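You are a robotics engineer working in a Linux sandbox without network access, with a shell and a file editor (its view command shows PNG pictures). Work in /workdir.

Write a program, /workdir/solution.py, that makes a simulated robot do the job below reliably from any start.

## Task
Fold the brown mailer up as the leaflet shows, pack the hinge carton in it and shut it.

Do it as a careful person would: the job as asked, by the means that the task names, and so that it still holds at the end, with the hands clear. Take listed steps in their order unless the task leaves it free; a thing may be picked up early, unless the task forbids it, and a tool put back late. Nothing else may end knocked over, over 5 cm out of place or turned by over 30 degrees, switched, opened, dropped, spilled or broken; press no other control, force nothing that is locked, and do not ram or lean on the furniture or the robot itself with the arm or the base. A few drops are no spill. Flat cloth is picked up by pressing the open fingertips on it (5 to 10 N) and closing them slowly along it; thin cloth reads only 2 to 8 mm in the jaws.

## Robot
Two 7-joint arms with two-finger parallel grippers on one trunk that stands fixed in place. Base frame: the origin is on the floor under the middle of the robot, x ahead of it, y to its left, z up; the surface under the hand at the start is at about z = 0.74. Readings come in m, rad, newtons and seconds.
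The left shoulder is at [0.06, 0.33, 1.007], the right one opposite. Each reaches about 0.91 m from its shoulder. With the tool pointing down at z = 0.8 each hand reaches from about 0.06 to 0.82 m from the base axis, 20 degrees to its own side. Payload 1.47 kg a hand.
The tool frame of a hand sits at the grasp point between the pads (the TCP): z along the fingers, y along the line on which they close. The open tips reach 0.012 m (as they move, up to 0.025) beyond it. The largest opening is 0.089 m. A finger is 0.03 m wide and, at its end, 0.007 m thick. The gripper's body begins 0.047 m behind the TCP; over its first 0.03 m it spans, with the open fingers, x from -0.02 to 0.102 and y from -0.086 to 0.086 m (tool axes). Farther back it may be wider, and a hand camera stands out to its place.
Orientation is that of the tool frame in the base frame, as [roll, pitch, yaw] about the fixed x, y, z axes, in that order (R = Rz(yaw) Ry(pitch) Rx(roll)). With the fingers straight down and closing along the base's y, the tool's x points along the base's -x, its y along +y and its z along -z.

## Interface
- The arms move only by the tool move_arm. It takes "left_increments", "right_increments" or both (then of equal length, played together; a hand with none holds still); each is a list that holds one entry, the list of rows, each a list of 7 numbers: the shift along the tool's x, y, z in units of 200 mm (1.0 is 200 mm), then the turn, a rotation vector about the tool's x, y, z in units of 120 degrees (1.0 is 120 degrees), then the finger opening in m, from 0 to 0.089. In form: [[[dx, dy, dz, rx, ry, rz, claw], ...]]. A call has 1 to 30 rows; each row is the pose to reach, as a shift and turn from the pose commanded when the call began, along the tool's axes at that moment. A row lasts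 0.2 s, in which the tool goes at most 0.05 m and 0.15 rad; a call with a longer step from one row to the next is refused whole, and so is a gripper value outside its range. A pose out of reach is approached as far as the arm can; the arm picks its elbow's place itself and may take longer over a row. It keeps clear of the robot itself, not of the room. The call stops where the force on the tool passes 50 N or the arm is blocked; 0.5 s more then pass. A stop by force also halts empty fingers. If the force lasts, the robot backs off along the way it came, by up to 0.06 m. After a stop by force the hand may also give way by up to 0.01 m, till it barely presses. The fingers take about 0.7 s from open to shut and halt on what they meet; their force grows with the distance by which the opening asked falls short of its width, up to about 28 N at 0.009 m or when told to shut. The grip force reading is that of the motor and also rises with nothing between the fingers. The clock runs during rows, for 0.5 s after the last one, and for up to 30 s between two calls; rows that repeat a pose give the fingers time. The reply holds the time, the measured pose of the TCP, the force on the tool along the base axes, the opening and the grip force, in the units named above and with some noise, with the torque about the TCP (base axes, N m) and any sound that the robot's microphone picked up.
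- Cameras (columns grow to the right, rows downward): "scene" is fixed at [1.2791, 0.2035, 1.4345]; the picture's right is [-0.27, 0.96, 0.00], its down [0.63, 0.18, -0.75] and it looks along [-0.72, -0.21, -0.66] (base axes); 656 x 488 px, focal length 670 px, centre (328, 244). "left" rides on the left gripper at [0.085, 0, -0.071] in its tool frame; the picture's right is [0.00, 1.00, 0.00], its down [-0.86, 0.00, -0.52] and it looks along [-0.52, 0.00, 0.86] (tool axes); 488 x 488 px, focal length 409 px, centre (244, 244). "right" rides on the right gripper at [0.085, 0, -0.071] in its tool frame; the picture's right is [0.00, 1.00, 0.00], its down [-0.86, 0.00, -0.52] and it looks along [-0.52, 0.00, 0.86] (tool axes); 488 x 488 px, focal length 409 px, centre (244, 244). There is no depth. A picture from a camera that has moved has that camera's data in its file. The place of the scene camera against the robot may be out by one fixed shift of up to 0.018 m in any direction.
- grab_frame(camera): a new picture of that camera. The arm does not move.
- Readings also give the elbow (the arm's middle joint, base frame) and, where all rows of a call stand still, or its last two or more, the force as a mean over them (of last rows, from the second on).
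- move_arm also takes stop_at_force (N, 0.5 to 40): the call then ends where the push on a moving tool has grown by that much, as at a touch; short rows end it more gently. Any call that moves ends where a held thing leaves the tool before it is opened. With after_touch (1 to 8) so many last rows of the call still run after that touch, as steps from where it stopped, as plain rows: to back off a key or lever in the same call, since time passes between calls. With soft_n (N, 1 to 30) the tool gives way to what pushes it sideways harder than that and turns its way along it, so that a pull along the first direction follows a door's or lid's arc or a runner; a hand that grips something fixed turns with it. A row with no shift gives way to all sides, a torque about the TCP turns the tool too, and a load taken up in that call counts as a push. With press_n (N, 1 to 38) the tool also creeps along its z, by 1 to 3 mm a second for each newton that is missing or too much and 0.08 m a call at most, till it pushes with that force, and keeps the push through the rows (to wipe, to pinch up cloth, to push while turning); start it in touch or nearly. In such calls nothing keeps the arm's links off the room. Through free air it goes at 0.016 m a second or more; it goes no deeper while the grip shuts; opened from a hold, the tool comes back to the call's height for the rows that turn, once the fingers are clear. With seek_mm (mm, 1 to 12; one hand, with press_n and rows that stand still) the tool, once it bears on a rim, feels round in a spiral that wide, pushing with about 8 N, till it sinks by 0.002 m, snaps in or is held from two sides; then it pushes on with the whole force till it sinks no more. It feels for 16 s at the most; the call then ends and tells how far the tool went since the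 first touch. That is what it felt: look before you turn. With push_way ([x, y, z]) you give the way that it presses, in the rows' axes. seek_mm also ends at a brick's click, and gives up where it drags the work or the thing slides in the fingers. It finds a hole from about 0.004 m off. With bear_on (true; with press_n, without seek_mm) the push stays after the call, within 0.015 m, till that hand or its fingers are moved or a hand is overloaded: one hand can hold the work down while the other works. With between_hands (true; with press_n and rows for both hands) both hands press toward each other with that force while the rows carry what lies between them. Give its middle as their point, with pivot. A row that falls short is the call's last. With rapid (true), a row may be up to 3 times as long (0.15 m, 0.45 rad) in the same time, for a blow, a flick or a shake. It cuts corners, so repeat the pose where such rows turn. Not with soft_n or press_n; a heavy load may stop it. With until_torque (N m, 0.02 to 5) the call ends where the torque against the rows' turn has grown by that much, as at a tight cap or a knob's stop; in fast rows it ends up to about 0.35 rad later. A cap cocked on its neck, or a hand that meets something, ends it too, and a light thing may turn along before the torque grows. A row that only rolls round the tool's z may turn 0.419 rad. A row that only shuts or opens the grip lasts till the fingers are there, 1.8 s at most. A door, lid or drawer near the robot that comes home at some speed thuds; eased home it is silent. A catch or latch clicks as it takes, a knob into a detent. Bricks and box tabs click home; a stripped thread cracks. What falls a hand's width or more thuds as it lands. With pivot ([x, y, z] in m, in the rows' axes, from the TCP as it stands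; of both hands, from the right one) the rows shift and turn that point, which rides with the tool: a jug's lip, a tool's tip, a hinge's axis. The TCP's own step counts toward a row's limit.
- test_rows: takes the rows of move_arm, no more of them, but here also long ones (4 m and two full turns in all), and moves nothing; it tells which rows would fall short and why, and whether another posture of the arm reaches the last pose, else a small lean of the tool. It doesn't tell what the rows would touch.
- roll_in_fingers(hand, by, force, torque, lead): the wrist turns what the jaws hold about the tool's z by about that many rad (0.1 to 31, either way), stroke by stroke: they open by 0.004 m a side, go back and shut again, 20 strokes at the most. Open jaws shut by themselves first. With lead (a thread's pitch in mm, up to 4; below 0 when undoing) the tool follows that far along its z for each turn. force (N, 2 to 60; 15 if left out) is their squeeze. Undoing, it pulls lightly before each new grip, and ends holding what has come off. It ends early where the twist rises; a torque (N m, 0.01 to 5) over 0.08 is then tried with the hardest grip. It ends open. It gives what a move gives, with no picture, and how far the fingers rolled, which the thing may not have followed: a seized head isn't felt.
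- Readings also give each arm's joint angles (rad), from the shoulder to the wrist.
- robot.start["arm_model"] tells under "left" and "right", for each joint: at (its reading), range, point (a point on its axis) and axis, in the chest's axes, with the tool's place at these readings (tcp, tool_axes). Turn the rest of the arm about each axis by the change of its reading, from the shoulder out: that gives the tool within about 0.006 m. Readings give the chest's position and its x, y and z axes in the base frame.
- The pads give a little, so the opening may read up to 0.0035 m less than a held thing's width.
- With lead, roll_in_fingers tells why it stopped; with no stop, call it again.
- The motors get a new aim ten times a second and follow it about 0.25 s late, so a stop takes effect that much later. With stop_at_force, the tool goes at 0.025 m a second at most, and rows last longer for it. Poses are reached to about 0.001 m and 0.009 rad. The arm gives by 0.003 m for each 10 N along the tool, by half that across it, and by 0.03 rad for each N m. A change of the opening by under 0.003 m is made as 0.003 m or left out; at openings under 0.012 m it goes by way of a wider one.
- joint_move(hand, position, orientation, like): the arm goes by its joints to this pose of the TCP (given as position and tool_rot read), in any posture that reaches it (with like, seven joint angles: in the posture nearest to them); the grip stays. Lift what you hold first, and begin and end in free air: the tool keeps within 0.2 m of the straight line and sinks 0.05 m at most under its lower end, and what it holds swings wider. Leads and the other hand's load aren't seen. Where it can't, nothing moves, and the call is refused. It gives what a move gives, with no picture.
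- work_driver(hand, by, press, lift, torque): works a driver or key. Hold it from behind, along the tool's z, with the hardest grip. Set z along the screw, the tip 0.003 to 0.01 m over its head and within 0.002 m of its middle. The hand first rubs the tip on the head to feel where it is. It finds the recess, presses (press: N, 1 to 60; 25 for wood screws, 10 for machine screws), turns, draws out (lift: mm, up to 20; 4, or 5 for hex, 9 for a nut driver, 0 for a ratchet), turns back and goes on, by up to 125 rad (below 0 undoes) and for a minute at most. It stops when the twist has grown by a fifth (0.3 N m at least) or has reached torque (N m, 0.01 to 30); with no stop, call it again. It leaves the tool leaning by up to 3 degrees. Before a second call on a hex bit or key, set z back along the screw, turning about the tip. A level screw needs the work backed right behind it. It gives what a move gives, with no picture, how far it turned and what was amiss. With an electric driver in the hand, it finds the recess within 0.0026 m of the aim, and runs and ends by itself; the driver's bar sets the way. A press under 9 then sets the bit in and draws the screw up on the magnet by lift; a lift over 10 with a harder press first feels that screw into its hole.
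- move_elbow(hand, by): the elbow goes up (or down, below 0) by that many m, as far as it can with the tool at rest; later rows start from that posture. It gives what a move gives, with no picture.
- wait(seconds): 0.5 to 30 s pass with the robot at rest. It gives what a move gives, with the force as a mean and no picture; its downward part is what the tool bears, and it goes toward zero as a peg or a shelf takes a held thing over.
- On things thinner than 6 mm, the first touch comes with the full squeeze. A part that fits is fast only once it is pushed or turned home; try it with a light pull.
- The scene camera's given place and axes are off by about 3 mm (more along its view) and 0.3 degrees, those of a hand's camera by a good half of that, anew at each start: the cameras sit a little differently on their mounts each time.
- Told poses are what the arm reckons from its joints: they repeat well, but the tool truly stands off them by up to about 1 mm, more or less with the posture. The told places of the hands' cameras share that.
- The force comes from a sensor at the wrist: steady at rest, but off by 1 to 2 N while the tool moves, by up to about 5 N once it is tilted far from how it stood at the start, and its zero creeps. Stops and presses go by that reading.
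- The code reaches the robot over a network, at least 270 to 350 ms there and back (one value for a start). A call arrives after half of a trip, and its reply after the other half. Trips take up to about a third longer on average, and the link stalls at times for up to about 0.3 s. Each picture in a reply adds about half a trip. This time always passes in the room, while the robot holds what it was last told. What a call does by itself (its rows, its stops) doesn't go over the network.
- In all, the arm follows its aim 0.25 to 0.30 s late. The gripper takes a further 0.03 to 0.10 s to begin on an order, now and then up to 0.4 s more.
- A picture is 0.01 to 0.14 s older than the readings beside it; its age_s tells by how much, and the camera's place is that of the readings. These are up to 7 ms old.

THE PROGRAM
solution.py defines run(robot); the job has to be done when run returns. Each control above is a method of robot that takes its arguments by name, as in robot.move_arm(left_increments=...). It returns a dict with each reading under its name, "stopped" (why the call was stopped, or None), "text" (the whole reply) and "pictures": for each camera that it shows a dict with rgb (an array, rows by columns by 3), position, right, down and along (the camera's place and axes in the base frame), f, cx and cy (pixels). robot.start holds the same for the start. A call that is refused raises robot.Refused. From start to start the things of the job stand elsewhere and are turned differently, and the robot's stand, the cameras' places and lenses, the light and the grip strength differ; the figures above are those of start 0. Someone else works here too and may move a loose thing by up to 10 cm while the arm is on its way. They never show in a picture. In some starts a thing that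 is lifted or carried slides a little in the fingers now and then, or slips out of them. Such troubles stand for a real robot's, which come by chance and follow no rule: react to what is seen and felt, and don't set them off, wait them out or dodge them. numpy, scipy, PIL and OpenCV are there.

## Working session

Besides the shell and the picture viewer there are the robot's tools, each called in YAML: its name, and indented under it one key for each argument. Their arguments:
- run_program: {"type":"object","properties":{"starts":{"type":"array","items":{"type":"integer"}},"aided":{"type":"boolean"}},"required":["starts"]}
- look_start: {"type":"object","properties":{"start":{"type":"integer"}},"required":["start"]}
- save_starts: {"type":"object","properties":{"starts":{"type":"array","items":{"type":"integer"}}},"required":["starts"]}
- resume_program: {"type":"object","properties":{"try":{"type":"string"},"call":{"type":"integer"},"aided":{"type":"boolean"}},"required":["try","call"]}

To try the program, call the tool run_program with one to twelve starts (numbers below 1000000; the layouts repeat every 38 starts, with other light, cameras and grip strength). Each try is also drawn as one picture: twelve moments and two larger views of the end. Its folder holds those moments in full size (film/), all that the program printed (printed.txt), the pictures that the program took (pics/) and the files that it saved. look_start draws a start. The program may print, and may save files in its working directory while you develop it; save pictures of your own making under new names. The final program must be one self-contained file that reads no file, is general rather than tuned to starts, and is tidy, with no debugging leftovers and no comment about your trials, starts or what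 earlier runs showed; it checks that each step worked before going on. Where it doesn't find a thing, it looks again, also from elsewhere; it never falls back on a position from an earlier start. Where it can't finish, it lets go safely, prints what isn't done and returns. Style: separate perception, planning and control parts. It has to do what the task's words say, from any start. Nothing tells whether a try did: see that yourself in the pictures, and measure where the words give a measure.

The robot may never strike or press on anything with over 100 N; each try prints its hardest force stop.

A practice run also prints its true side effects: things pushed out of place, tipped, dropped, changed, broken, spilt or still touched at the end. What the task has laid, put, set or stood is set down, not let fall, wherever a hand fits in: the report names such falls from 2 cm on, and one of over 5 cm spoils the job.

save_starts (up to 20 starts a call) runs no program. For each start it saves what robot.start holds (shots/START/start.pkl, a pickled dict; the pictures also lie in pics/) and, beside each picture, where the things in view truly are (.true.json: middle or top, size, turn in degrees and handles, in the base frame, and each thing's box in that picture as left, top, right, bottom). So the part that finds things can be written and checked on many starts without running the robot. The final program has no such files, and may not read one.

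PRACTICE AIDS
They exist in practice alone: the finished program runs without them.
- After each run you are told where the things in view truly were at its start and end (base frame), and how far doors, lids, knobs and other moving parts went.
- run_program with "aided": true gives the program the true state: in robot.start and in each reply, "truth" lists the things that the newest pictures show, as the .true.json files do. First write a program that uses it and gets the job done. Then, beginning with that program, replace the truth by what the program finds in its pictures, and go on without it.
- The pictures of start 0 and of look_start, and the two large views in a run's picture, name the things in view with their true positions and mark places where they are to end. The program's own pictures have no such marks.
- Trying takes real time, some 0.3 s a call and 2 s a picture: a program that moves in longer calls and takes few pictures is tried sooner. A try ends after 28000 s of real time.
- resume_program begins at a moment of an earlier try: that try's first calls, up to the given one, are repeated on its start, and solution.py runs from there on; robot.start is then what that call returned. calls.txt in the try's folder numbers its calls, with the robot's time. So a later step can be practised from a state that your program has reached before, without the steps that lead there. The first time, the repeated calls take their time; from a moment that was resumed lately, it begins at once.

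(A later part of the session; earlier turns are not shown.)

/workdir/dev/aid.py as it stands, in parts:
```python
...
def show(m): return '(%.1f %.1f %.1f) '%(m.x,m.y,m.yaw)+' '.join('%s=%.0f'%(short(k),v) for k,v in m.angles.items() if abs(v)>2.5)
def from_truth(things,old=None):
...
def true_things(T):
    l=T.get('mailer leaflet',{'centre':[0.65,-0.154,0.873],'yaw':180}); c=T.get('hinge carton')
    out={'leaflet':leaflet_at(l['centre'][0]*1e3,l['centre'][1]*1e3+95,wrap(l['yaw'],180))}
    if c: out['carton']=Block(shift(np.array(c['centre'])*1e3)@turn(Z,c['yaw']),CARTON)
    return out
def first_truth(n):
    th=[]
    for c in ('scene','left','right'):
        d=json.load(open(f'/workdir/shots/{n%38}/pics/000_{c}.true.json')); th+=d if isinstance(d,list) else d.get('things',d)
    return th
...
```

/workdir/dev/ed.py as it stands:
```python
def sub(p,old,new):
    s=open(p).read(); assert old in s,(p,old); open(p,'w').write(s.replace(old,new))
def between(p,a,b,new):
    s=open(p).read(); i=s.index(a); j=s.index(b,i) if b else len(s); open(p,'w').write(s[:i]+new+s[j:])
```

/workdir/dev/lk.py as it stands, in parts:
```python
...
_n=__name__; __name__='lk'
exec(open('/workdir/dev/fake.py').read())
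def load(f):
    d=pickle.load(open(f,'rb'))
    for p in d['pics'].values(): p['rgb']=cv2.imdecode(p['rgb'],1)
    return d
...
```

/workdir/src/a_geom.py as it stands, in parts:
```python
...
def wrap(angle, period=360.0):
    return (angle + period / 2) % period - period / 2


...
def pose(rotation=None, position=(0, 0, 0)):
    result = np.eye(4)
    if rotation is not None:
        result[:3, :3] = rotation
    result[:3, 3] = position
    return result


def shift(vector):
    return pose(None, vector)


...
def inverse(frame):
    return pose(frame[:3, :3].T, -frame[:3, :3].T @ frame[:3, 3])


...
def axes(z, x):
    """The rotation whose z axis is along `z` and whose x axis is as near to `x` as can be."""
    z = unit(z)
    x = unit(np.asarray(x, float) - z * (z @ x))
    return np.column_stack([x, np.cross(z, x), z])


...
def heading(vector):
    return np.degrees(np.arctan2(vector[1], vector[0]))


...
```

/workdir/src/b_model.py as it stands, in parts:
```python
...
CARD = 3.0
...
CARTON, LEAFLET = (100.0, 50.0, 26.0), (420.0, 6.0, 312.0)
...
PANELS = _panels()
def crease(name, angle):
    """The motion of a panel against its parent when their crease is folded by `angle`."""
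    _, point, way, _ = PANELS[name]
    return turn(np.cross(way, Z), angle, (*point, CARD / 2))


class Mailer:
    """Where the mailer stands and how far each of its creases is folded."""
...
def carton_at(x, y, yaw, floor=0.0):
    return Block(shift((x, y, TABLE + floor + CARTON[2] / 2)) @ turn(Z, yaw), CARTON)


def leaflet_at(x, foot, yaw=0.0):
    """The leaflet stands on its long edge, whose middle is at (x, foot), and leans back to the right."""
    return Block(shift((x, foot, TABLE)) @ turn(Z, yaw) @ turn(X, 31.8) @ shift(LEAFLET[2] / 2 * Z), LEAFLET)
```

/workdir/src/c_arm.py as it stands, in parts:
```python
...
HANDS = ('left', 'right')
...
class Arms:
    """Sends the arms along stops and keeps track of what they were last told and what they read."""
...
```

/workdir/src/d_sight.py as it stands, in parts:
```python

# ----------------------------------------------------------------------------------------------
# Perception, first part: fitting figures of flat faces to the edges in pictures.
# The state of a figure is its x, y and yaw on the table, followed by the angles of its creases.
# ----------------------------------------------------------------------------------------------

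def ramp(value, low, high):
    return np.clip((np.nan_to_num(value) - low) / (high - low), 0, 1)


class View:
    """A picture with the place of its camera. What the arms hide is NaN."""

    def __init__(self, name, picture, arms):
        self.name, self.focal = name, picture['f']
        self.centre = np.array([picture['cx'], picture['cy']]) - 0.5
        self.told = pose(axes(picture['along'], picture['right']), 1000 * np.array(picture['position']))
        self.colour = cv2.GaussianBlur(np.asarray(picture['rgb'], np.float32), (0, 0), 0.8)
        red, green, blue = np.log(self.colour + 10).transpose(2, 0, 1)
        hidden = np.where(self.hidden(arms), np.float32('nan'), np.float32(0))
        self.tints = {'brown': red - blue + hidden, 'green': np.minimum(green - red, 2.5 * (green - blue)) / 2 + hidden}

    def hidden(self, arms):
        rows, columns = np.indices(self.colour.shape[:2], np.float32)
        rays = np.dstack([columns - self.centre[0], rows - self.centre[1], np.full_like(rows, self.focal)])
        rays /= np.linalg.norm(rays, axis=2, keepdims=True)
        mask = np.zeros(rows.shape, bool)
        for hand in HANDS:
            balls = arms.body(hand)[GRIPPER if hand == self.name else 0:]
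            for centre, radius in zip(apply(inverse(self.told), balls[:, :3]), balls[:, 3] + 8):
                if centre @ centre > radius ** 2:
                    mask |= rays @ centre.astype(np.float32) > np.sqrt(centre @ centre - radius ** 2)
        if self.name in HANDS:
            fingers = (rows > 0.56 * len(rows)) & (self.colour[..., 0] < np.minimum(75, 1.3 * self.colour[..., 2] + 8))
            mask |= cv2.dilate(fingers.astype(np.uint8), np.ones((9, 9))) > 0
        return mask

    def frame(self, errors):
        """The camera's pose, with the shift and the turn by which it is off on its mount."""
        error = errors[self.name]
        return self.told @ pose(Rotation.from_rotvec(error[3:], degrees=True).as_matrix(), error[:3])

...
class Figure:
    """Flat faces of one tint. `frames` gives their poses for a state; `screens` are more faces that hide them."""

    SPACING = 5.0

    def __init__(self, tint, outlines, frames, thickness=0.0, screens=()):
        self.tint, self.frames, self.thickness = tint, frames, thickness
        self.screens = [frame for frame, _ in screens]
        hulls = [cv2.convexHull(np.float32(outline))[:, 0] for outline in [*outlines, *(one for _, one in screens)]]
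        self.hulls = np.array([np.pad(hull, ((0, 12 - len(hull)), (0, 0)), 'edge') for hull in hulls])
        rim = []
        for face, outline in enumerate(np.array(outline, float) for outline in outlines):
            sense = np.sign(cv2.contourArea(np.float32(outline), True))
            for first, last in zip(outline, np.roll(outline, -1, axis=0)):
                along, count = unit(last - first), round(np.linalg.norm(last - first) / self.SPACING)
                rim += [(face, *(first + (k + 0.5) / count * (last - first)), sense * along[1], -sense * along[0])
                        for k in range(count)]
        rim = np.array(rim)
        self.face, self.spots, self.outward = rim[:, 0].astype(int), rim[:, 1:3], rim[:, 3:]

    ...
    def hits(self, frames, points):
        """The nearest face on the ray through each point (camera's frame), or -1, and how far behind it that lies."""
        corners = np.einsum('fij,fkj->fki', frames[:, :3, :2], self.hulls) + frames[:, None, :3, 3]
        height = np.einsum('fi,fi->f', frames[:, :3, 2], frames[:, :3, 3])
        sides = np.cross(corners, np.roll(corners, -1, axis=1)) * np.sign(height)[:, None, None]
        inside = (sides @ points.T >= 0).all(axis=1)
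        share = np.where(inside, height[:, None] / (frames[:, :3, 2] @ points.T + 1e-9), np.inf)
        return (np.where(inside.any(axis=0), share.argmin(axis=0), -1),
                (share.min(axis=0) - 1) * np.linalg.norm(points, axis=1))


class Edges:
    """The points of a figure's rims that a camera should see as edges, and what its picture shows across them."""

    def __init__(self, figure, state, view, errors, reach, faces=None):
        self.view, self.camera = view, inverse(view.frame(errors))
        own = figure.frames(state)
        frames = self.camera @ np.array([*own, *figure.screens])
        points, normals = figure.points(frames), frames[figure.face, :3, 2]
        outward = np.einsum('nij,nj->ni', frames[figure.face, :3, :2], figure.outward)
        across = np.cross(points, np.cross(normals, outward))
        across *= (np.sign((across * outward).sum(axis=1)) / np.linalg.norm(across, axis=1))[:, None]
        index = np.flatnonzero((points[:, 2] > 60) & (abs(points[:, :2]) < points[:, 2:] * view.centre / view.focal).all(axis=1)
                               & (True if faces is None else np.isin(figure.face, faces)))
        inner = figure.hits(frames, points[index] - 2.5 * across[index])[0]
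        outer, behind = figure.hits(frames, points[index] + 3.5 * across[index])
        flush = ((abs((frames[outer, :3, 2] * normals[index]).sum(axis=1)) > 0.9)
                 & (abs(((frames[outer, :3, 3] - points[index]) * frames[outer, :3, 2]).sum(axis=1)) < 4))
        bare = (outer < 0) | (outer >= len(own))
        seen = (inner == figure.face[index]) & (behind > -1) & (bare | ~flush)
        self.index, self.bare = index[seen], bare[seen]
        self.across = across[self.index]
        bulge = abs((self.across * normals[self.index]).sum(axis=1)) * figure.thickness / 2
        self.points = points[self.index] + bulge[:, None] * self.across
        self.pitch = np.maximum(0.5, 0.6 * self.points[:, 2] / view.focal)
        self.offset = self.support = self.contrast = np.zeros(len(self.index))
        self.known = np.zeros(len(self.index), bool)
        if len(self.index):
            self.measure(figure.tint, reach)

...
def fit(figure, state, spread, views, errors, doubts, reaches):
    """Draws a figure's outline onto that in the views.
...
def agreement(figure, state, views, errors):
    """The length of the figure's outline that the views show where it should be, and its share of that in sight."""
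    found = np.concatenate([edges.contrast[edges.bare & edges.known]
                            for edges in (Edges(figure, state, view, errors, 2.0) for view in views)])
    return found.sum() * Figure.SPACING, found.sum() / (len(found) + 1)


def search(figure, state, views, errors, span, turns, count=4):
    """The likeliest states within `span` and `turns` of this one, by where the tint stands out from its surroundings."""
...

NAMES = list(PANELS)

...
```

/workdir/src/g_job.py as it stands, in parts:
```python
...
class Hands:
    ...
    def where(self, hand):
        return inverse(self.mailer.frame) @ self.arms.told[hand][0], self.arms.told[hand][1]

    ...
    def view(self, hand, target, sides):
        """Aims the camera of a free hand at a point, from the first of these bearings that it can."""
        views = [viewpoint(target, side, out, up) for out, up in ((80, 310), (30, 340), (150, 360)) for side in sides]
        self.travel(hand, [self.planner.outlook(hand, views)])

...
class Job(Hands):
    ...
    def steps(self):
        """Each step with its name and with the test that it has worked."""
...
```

View /workdir/pics/m.png

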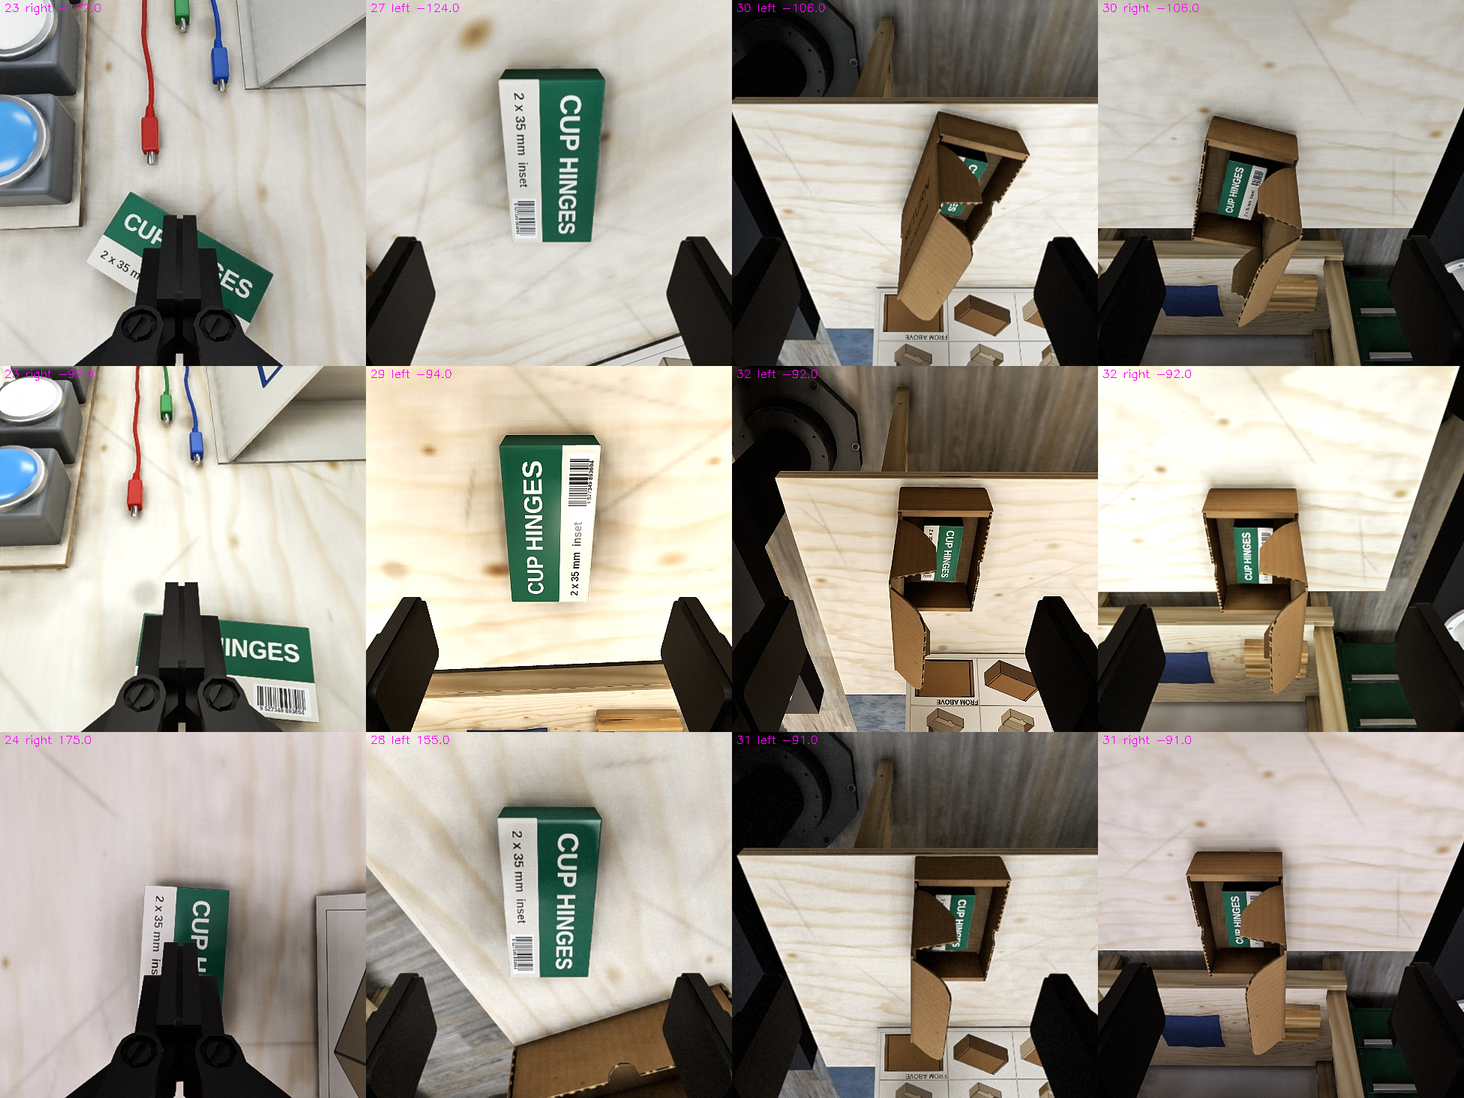

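```bash
cd /workdir && python - <<'EOF'
import sys; sys.path.insert(0,'/workdir/dev')
from ed import *
p='/workdir/src/d_sight.py'
sub(p,"""            fingers = (rows > 0.56 * len(rows)) & (self.colour[..., 0] < np.minimum(75, 1.3 * self.colour[..., 2] + 8))
""","""            high, low = self.colour.max(axis=2), self.colour.min(axis=2)
            fingers = (rows > 0.56 * len(rows)) & (high < np.minimum(75, 1.3 * low + 8))
""")
sub(p,'''    """Flat faces of one tint. `frames` gives their poses for a state; `screens` are more faces that hide them."""''',
'''    """Flat faces of one tint, and screens that may hide them. `frames` gives the poses of both for a state."""''')
sub(p,"""        self.tint, self.frames, self.thickness = tint, frames, thickness
        self.screens = [frame for frame, _ in screens]
        hulls = [cv2.convexHull(np.float32(outline))[:, 0] for outline in [*outlines, *(one for _, one in screens)]]
""","""        self.tint, self.frames, self.thickness, self.count = tint, frames, thickness, len(outlines)
        hulls = [cv2.convexHull(np.float32(outline))[:, 0] for outline in (*outlines, *screens)]
""")
sub(p,"""        own = figure.frames(state)
        frames = self.camera @ np.array([*own, *figure.screens])
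""","""        frames = self.camera @ figure.frames(state)
""")
sub(p,"errors, reach, faces=None):","errors, reach):")
sub(p,""".all(axis=1)
                               & (True if faces is None else np.isin(figure.face, faces)))""",""".all(axis=1))""")
sub(p,"""        bare = (outer < 0) | (outer >= len(own))
        seen = (inner == figure.face[index]) & (behind > -1) & (bare | ~flush)
""","""        bare = (outer < 0) | (outer >= figure.count)
        seen = (inner == figure.face[index]) & np.where(flush, bare, behind > -1)
""")
sub(p,"        self.view, self.camera = view, inverse(view.frame(errors))","        self.view, self.camera = view, inverse(view.frame(errors))")
between(p,"NAMES = list(PANELS)",None,'''# ----------------------------------------------------------------------------------------------
# Perception, second part: the mailer, the leaflet and the carton.
# ----------------------------------------------------------------------------------------------

CAMERAS = ('scene', *HANDS)
NAMES = list(PANELS)
OUTLINES = [PANELS[name][3] for name in NAMES]
# How far each camera may be off on its mount (shift in mm, turn in degrees), as told and once it has been measured.
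AS_TOLD = {name: np.repeat((9.0, 0.3) if name == 'scene' else (1.7, 0.17), 3) for name in CAMERAS}
MEASURED = {name: np.repeat((1.0, 0.07) if name == 'scene' else (0.6, 0.07), 3) for name in CAMERAS}


def rectangle(left, right, low, high):
    return [(left, low), (right, low), (right, high), (left, high)]


def mailer_state(mailer):
    return np.array([mailer.x, mailer.y, mailer.yaw, *(mailer.angles[name] for name in NAMES[1:])], float)


def state_mailer(state):
    return Mailer(state[0], state[1], wrap(state[2]), dict(zip(NAMES[1:], state[3:])))


def mailer_faces(mailer):
    """The pose of each panel's middle plane."""
    frames = {'floor': mailer.frame}
    for name in NAMES[1:]:
        frames[name] = frames[PANELS[name][0]] @ crease(name, mailer.angles[name])
    return np.array(list(frames.values())) @ shift(CARD / 2 * Z)


def leaflet_face(state):
    return leaflet_at(*state).frame @ pose(axes(Y, -X), -LEAFLET[2] / 2 * Z)


def mailer_figure(leaflet):
    """The mailer, which a leaflet in this state may hide."""
    if leaflet is None:
        return Figure('brown', OUTLINES, lambda state: mailer_faces(state_mailer(state)), CARD)
    sheet = leaflet_face(leaflet)
    return Figure('brown', OUTLINES, lambda state: np.array([*mailer_faces(state_mailer(state)), sheet]), CARD,
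                  [rectangle(-LEAFLET[0] / 2, LEAFLET[0] / 2, 0, LEAFLET[2])])


def leaflet_figure():
    """The three brown drawings in the leaflet's bottom row."""
    box = np.array([(-194, 67.5), (-156.5, 91.5), (-83, 64.5), (-83.7, 42), (-116, 16.5), (-191, 45.7)])
    return Figure('brown', [box, box + (136.5, 0), rectangle(75, 193, 16.5, 85.5)],
                  lambda state: np.array([leaflet_face(state)] * 3))


def carton_figure(mailer):
    """The green faces of the carton, which its white label and the mailer may hide."""
    long, wide, high = np.array(CARTON) / 2
    top, panels = shift(high * Z), mailer_faces(mailer)
    faces = np.array([top] + [pose(axes(way, np.cross(Z, way)), way * (long, wide, 0)) for way in (X, -X, Y, -Y)] + [top])
    outlines = [rectangle(-long, long, -6, wide)] + [rectangle(-half, half, -high, high) for half in (wide, wide, long, long)]
    return Figure('green', outlines, lambda state: np.array([*carton_at(*state).frame @ faces, *panels]), 0.0,
                  [rectangle(-long, long, -wide, -6), *OUTLINES])


class Eyes:
    """Finds the things in the pictures of the three cameras."""

    def __init__(self, robot, arms):
        self.robot, self.arms = robot, arms
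        self.errors, self.doubts = {name: np.zeros(6) for name in CAMERAS}, AS_TOLD
        self.leaflet_state = None

    def views(self, names=CAMERAS):
        return [View(name, self.robot.grab_frame(camera=name)['pictures'][name], self.arms) for name in names]

    def refined(self, figure, state, views, reaches, angles=()):
        """The state that fits, the length and the share of its outline that are seen, and its doubt."""
        if self.doubts is AS_TOLD:
            reaches = (18, *reaches)
        state, errors, doubt = fit(figure, state, np.array([15, 15, 8, *angles]), views, self.errors, self.doubts, reaches)
        return state, *agreement(figure, state, views, errors), doubt

    def found(self, figure, guesses, views, length, angles=()):
        """The best of the states that fit from these guesses, if so much of its outline is seen; else None."""
        fits = [self.refined(figure, guess, views, (10, 6, 4, 3, 2), angles) for guess in guesses]
        fits = [(seen * share, state) for state, seen, share, _ in fits if seen > length and share > 0.5]
        return max(fits, key=lambda pair: pair[0], default=(0, None))[1]

    def blank(self, views, near=None):
        """The flat blank, which is sought near a place first and then all over the table."""
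        figure, stiff = mailer_figure(self.leaflet_state), np.full(len(NAMES) - 1, 0.01)
        state = self.found(figure, [mailer_state(near)] if near else [], views, 500, stiff)
        if state is None:
            guesses = search(figure, mailer_state(Mailer(560, 80, 0)), views, self.errors, (260, 340), 180)
            state = self.found(figure, guesses, views, 500, stiff)
        return None if state is None else state_mailer(state)

    def leaflet(self, views):
        """The leaflet, which stands to the right and faces left."""
        figure = leaflet_figure()
        state = self.found(figure, [] if self.leaflet_state is None else [self.leaflet_state], views, 550)
        if state is None:
            state = self.found(figure, search(figure, np.array([600, -150, 0]), views, self.errors, (240, 300), 30), views, 550)
        if state is not None:
            self.leaflet_state = state
        return None if self.leaflet_state is None else leaflet_at(*self.leaflet_state)

    def calibrate(self, blank, views):
        """Measures how the cameras sit from views of the flat blank from opposite sides, and gives its place."""
        state, self.errors, _ = fit(mailer_figure(self.leaflet_state), mailer_state(blank),
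                                    np.array([15, 15, 8] + [0.01] * (len(NAMES) - 1)), views, self.errors, self.doubts,
                                    (24, 18, 12, 8, 5, 3, 2, 2))
        self.doubts = MEASURED
        return state_mailer(state)

    def backing(self, figure, state, views):
        """For each panel, the length of its edges that the views show, and of those that they should show."""
        shown, due = np.zeros((2, figure.count))
        for edges in (Edges(figure, state, view, self.errors, 2.0) for view in views):
            weight = Figure.SPACING * edges.known * np.where(edges.bare, 1, 0.7)
            shown += np.bincount(figure.face[edges.index], weight * edges.support, figure.count)
            due += np.bincount(figure.face[edges.index], weight, figure.count)
        return shown, due

    def scanned(self, figure, state, views, panel):
        """The state with one crease at the angle that the views speak for, if they do so clearly."""
        def merit(angle):
            shown, due = self.backing(figure, np.where(place, angle, state), views)
            return (shown - 0.55 * due).sum()

        place = np.arange(len(state)) == panel + 2
        angle = max(steps(-6, 126, 3), key=merit)
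        return np.where(place, angle, state) if merit(angle) > merit(state[panel + 2]) + 25 else state

    def settled(self, figure, state, views, changed):
        """Fits the mailer, with a fresh look at each crease that was worked on or whose panel is not where it should be."""
        angles = [6.0 if name in changed else 2.0 for name in NAMES[1:]]
        state = self.refined(figure, state, views, (12, 8, 5, 3), angles)[0]
        for panel, name in enumerate(NAMES[1:], 1):
            shown, due = self.backing(figure, state, views)
            if name in changed or shown[panel] < 0.5 * due[panel] - 10:
                state = self.scanned(figure, state, views, panel)
        return self.refined(figure, state, views, (5, 3, 2), [1.5] * len(angles))

    def mailer(self, expected, before, held):
        """The mailer, which is sought where it is expected first and then, unless it is held, all around; or None."""
        figure, views = mailer_figure(self.leaflet_state), self.views()
        changed = [name for name in NAMES[1:] if expected.angles[name] != before.angles[name]]

        def guesses():
            yield mailer_state(expected)
            if not held:
                yield from search(figure, mailer_state(expected), views, self.errors, (140, 140), 60, 3)

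        for guess in guesses():
            state, seen, share, doubt = self.settled(figure, guess, views, changed)
            if seen > 300 and share > 0.6 and doubt < 2.0:
                return state_mailer(state)
        return None

    def carton(self, mailer):
        """The carton, on the table or in the mailer; or None."""
        figure, views = carton_figure(mailer), self.views()
        guesses = [*search(figure, np.array([680, 40, 0]), views, self.errors, (330, 420), 180),
                   *(np.array([mailer.x, mailer.y, mailer.yaw + flip]) for flip in (0, 180))]
        state = self.found(figure, guesses, views, 130)
        return None if state is None else carton_at(*state)
''')
EOF
cat > dev/p1.py <<'EOF'
"""first finding of blank, leaflet, carton in the start pictures"""
exec(open('/workdir/dev/lk.py').read())
for n in map(int,sys.argv[1:]):
    s=pickle.load(open('shots/%d/start.pkl'%n,'rb')); a=Arms(type('R',(),{'start':s})); m=from_truth(first_truth(n)); T=m.T
    V=[View(c,s['pictures'][c],a) for c in CAMERAS]; e=Eyes(None,a); e.views=lambda:V; t=time.time()
    L=e.leaflet(V); b=e.blank(V); c=b and e.carton(b); TT=true_things(T)
    f=lambda A,B,p=360:'%s %.1f'%((A.frame[:2,3]-B.frame[:2,3]),wrap(heading(A.frame[:3,0])-heading(B.frame[:3,0]),p)) if A and B else None
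    print(n,'blank',f(b,m),'leaflet',f(L,TT['leaflet']),'' if 'mailer leaflet' in T else '(no truth) %s'%e.leaflet_state,'carton',f(c,TT.get('carton')),'%.1fs'%(time.time()-t),flush=True)
EOF
(OMP_NUM_THREADS=1 python dev/p1.py $(seq 0 2 37) > /tmp/a.txt 2>&1 &  OMP_NUM_THREADS=1 python dev/p1.py $(seq 1 2 37) > /tmp/b.txt 2>&1; wait); cat /tmp/a.txt /tmp/b.txt | sort -n
```

```text
0 blank [-2.1 -1.3] -0.4 leaflet [-1.9  4.8] -0.1  carton None 1.3s
1 blank [-3.5 -0.6] 0.1 leaflet [-61.  -13.8] 0.2 (no truth) [588.7 -72.8   0.2] carton [ -9.3 -20.3] 0.3 1.3s
2 blank [-1.3  1.1] 0.2 leaflet [0.1 6.8] 0.0  carton [-6.6 -6.2] 0.1 1.3s
3 blank [-1.1  1.1] 0.2 leaflet [0.9 6.7] 0.2  carton [-10.7  -8.3] -0.1 1.3s
4 blank [-2. -2.] -0.4 leaflet [-7.   4.5] -0.2  carton [-7.7 -4.3] -0.4 1.3s
5 blank [-3.1 -1.8] -0.0 leaflet [1. 5.] -0.3  carton [-16.9  -7.8] -0.2 1.3s
6 blank [-1.1  0.4] 0.2 leaflet [-1.8  7.5] 0.1  carton None 1.2s
7 blank [-0.9 -2.7] 0.4 leaflet [1.9 4. ] 0.1  carton [ -4.5 -13.3] -0.3 1.3s
8 blank [-2.8 -0.4] -0.4 leaflet [-1.4  6.2] 0.0  carton [-30.3  -1.5] 0.2 1.3s
9 blank [-3.6  0.3] -0.3 leaflet [-3.   4.1] 0.4  carton [-3.1 -1.5] -0.3 1.3s
10 blank [-0.4  0.1] -0.6 leaflet [1.2 6.1] 0.2  carton None 1.3s
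11 blank [-0.4 -1.5] 0.3 leaflet [-0.5  4.5] -0.0  carton [-4.1 -4.4] -0.2 1.2s
12 blank [-2.7  0. ] -0.1 leaflet [-122.1  -42.6] -0.0 (no truth) [ 527.9 -101.6   -0. ] carton None 1.2s
13 blank [-2.3  1.7] 0.3 leaflet [1.  7.6] 0.2  carton None 1.3s
14 blank [-1.8  1.7] 0.4 leaflet [-116.6    1.1] 0.0 (no truth) [533.4 -57.9   0. ] carton [-15.1  -7.1] 0.5 1.2s
15 blank [-1.6 -1.7] -0.5 leaflet [-2.   3.9] -0.1  carton [-4.8 -3.9] -1.0 1.2s
16 blank [-0.2 -1. ] -0.1 leaflet [-0.9  3.9] 0.0  carton None 1.3s
17 blank [-0.4 -1.2] 0.4 leaflet [2.3 5. ] -0.3  carton [-3.4 -2.2] 0.3 1.3s
18 blank [-0.6 -1. ] 0.2 leaflet [0.7 3.7] 0.2  carton None 1.2s
19 blank [ 0.3 -1.7] 0.2 leaflet [0.4 5.8] -0.0  carton [-1.1 -1.9] 0.0 1.2s
20 blank [ 1.5 -1.9] -0.2 leaflet [2.5 2.2] -0.2  carton None 1.3s
21 blank [-1.  -1.1] 0.0 leaflet [-2.3  6.1] -0.2  carton [ 2.1 -4.9] -0.2 1.3s
22 blank [-1.1 -0.6] 0.3 leaflet [1.6 5.9] -0.1  carton None 1.2s
23 blank [-1.2  1.6] -0.0 leaflet [1.8 6.9] 0.1  carton None 1.3s
24 blank [ 1.5 -0.9] 0.4 leaflet [3.  3.9] -0.0  carton None 1.3s
25 blank [-0.5 -1.1] -0.2 leaflet [-0.2  5. ] -0.5  carton None 1.3s
26 blank [-0.4  2.1] -0.3 leaflet [1.5 7.4] -0.4  carton [ 5.3 -1.4] 0.7 1.4s
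27 blank [0.5 0.1] -0.2 leaflet [2.6 7.7] 0.3  carton [ 1.8 -0.6] 0.6 1.4s
28 blank [-1.   0.9] 0.2 leaflet [1.1 6.7] 0.1  carton [-3.1 -1.6] -0.1 1.4s
29 blank [-1.2 -0.9] 0.4 leaflet [-2.2  4.9] -0.1  carton None 1.3s
30 blank [-0.7 -0.3] 0.6 leaflet [2. 6.] 0.2  carton [-4.3  0.8] -0.4 1.4s
31 blank [-1.4 -0.9] -0.5 leaflet [0.5 5.3] -0.1  carton [-2.9  0.5] -0.3 1.3s
32 blank [-1.6  0.3] -0.5 leaflet [-0.2  8.8] 0.1  carton [-4.7  1.6] -0.4 1.4s
33 blank [-1.5 -0.8] -0.1 leaflet [-2.2  5.8] 0.0  carton None 1.4s
34 blank [ 1.  -0.6] 0.0 leaflet [2.2 6.4] 0.0  carton [-15.7 -24. ] 0.2 1.3s
35 blank [2.  0.1] -0.4 leaflet [1.3 7. ] -0.2  carton [ 0.3 -6.5] 0.5 1.3s
36 blank [-1.9 -1.8] -0.1 leaflet [-1.6  4.1] 0.0  carton [-31.9  -5.5] -0.2 1.4s
37 blank [-0.9 -0.1] 0.1 leaflet [-1.1  5.1] 0.5  carton None 1.3s
```

```bash
cd /workdir; ls; wc -l src/*.py dev/*.py; cat mk.sh
```

```text
dev
mk.sh
old
pics
runs
shots
solution.py
src
start0
    92 src/a_geom.py
   114 src/b_model.py
   236 src/c_arm.py
   374 src/d_sight.py
   291 src/e_strokes.py
   230 src/f_planner.py
   567 src/g_job.py
    94 dev/aid.py
    13 dev/c1.py
    13 dev/c2.py
    10 dev/c3.py
     9 dev/c4.py
    20 dev/c5.py
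    82 dev/chk.py
    12 dev/e1.py
     8 dev/e10.py
     7 dev/e11.py
    13 dev/e12.py
    11 dev/e13.py
    14 dev/e14.py
     9 dev/e15.py
    27 dev/e16.py
     7 dev/e17.py
     8 dev/e18.py
     2 dev/e19.py
    28 dev/e2.py
    21 dev/e20.py
    29 dev/e3.py
    11 dev/e4.py
    10 dev/e5.py
    10 dev/e6.py
    19 dev/e7.py
     8 dev/e8.py
     6 dev/e9.py
     4 dev/ed.py
    63 dev/fake.py
   114 dev/lib0.py
    26 dev/lk.py
    14 dev/mont.py
    14 dev/off.py
   178 dev/ops.py
     8 dev/p1.py
    23 dev/rect.py
    18 dev/rect2.py
     9 dev/t1.py
    12 dev/t2.py
    21 dev/t3.py
    35 dev/t4.py
    13 dev/t5.py
     9 dev/t6.py
     9 dev/v1.py
  2975 total
#!/bin/sh
cd /workdir; cat src/[a-y]_*.py dev/aid.py dev/$1.py > solution.py; python -c "import solution"
```

```bash
cd /workdir; cat src/a_geom.py src/b_model.py
```

```text
import functools
import itertools
import re

import cv2
import numpy as np
from scipy.spatial.transform import Rotation

# ----------------------------------------------------------------------------------------------
# Geometry. Lengths are in mm and angles in degrees; a pose is a 4 x 4 matrix.
# ----------------------------------------------------------------------------------------------

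X, Y, Z = np.eye(3)


class Trouble(Exception):
    """Something that keeps a step of the job from being done."""


def sin(angle):
    return np.sin(np.radians(angle))


def cos(angle):
    return np.cos(np.radians(angle))


def wrap(angle, period=360.0):
    return (angle + period / 2) % period - period / 2


def unit(vector):
    vector = np.asarray(vector, float)
    return vector / np.linalg.norm(vector)


def pose(rotation=None, position=(0, 0, 0)):
    result = np.eye(4)
    if rotation is not None:
        result[:3, :3] = rotation
    result[:3, 3] = position
    return result


def shift(vector):
    return pose(None, vector)


def turn(axis, angle, about=(0, 0, 0)):
    """The motion that turns things by `angle` about the line along the unit `axis` through `about`."""
    x, y, z = axis
    cross = np.array([[0, -z, y], [z, 0, -x], [-y, x, 0]], float)
    rotation = np.eye(3) + sin(angle) * cross + (1 - cos(angle)) * cross @ cross
    return pose(rotation, np.asarray(about, float) - rotation @ about)


def inverse(frame):
    return pose(frame[:3, :3].T, -frame[:3, :3].T @ frame[:3, 3])


def apply(frame, points):
    return np.asarray(points, float) @ frame[:3, :3].T + frame[:3, 3]


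def axes(z, x):
    """The rotation whose z axis is along `z` and whose x axis is as near to `x` as can be."""
    z = unit(z)
    x = unit(np.asarray(x, float) - z * (z @ x))
    return np.column_stack([x, np.cross(z, x), z])


def rotation_vector(rotation):
    return Rotation.from_matrix(rotation).as_rotvec()


def blend(first, second, share):
    spin = rotation_vector(first[:3, :3].T @ second[:3, :3])
    return pose(first[:3, :3] @ Rotation.from_rotvec(spin * share).as_matrix(),
                first[:3, 3] + share * (second[:3, 3] - first[:3, 3]))


def steps(first, last, step):
    """Evenly spaced values from `first` to `last`, both included, at most `step` apart."""
    return np.linspace(first, last, max(2, int(np.ceil(abs(last - first) / step)) + 1))


def heading(vector):
    return np.degrees(np.arctan2(vector[1], vector[0]))


def bearing(angle):
    return np.array([cos(angle), sin(angle), 0.0])


# ----------------------------------------------------------------------------------------------
# The mailer. Its frame lies on the table under the middle of its floor: x runs along the floor,
# y points to the front wall and z up. The two ends are called +1 and -1 after the sign of x.
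# ----------------------------------------------------------------------------------------------

TABLE = 740.0
CARD = 3.0
HALF_LENGTH, HALF_WIDTH, WALL = 88.3, 51.5, 51.0
EAR_HINGE, EAR = 84.7, 47.3
TOP_HINGE, INNER_HINGE, SIDE_END = 139.5, 146.0, 194.0
LID_HINGE, TUCK_HINGE, TUCK_END = -102.5, -202.0, -246.0
WING_HINGE, WING = 77.0, 41.0
CARTON, LEAFLET = (100.0, 50.0, 26.0), (420.0, 6.0, 312.0)


def _mirrored(half):
    return half + [(-x, y) for x, y in half[::-1]]


def _panels():
    """Name -> (parent, point on the crease, way from the crease into the panel, outline) in the flat blank."""
    panels = {
        'floor': (None, None, None, _mirrored([(HALF_LENGTH, -HALF_WIDTH), (HALF_LENGTH, HALF_WIDTH)])),
        'front': ('floor', (0, HALF_WIDTH), Y,
                  _mirrored([(86, HALF_WIDTH), (86, 102.3), (11, 102.3), (8, 94.5), (3, 91.7)])),
        'back': ('floor', (0, -HALF_WIDTH), -Y, _mirrored([(86, LID_HINGE), (86, -HALF_WIDTH)])),
        'lid': ('back', (0, LID_HINGE), -Y, _mirrored([(WING_HINGE, TUCK_HINGE), (WING_HINGE, LID_HINGE)])),
        'tuck': ('lid', (0, TUCK_HINGE), -Y,
                 _mirrored([(54, TUCK_END), (62.5, -242.7), (68.7, -236.5), (72, -228), (72, TUCK_HINGE)])),
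    }
    ear = [(EAR_HINGE, 53.1), (126.5, 53.1), (132, 58.3), (132, 84.2), (106.6, 98.9), (EAR_HINGE, 100.5)]
    wing = [(WING_HINGE, -195), (118.4, -180), (118.4, -146), (110.7, -131), (102.6, -119.4), (91.6, -109.7),
            (WING_HINGE, -104)]
    for end in (1, -1):
        def place(points, side=1):
            return [(end * x, side * y) for x, y in points]

        def strip(near, far, half_near, half_far):
            return place([(near, -half_near), (far, -half_far), (far, half_far), (near, half_near)])

        panels['front ear', end] = ('front', (end * EAR_HINGE, 0), end * X, place(ear))
        panels['back ear', end] = ('back', (end * EAR_HINGE, 0), end * X, place(ear, -1))
        panels['wing', end] = ('lid', (end * WING_HINGE, 0), end * X, place(wing))
        panels['outer', end] = ('floor', (end * HALF_LENGTH, 0), end * X, strip(HALF_LENGTH, TOP_HINGE, 52.5, 52.5))
        panels['top', end] = (('outer', end), (end * TOP_HINGE, 0), end * X, strip(TOP_HINGE, INNER_HINGE, 48.5, 48.5))
        panels['inner', end] = (('top', end), (end * INNER_HINGE, 0), end * X, strip(INNER_HINGE, SIDE_END, 48, 45.6))
    return panels


PANELS = _panels()


def crease(name, angle):
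    """The motion of a panel against its parent when their crease is folded by `angle`."""
    _, point, way, _ = PANELS[name]
    return turn(np.cross(way, Z), angle, (*point, CARD / 2))


class Mailer:
    """Where the mailer stands and how far each of its creases is folded."""

    def __init__(self, x, y, yaw, angles=None):
        self.x, self.y, self.yaw = x, y, yaw
        self.angles = {name: 0.0 for name in PANELS if name != 'floor'} | dict(angles or {})

    def copy(self, angles=None):
        return Mailer(self.x, self.y, self.yaw, self.angles | dict(angles or {}))

    @property
    def frame(self):
        return shift((self.x, self.y, TABLE)) @ turn(Z, self.yaw)

    def offset(self, other):
        """About how far the corners of the floor lie from those of another mailer."""
        return np.hypot(self.x - other.x, self.y - other.y) + 2 * abs(wrap(self.yaw - other.yaw))

    def held_by(self, tool):
        """The mailer with its front wall brought between the jaws of this tool."""
        across = tool[:3, 1] * np.sign(tool[:3, 1] @ self.frame[:3, 1])
        along = bearing(heading(across) - 90)
        middle = tool[:3, 3] - HALF_WIDTH * across + ((self.frame[:3, 3] - tool[:3, 3]) @ along) * along
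        return Mailer(middle[0], middle[1], heading(along), self.angles | {'front': 90.0})

    def panel(self, name, angle=None):
        """Takes points of the flat blank to where they are on this panel, in the mailer's frame."""
        if name == 'floor':
            return np.eye(4)
        return self.panel(PANELS[name][0]) @ crease(name, self.angles[name] if angle is None else angle)

    def outline(self, name, level=CARD / 2):
        flat = np.array([(x, y, level) for x, y in PANELS[name][3]])
        return apply(self.frame @ self.panel(name), flat)


class Block:
    """A box-shaped thing in the room."""

    def __init__(self, frame, size):
        self.frame, self.half = frame, np.asarray(size, float) / 2

    def distance(self, points):
        excess = abs(apply(inverse(self.frame), points)) - self.half
        return np.linalg.norm(np.maximum(excess, 0), axis=1) + np.minimum(excess.max(axis=1), 0)


def carton_at(x, y, yaw, floor=0.0):
    return Block(shift((x, y, TABLE + floor + CARTON[2] / 2)) @ turn(Z, yaw), CARTON)


def leaflet_at(x, foot, yaw=0.0):
    """The leaflet stands on its long edge, whose middle is at (x, foot), and leans back to the right."""
    return Block(shift((x, foot, TABLE)) @ turn(Z, yaw) @ turn(X, 31.8) @ shift(LEAFLET[2] / 2 * Z), LEAFLET)
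```

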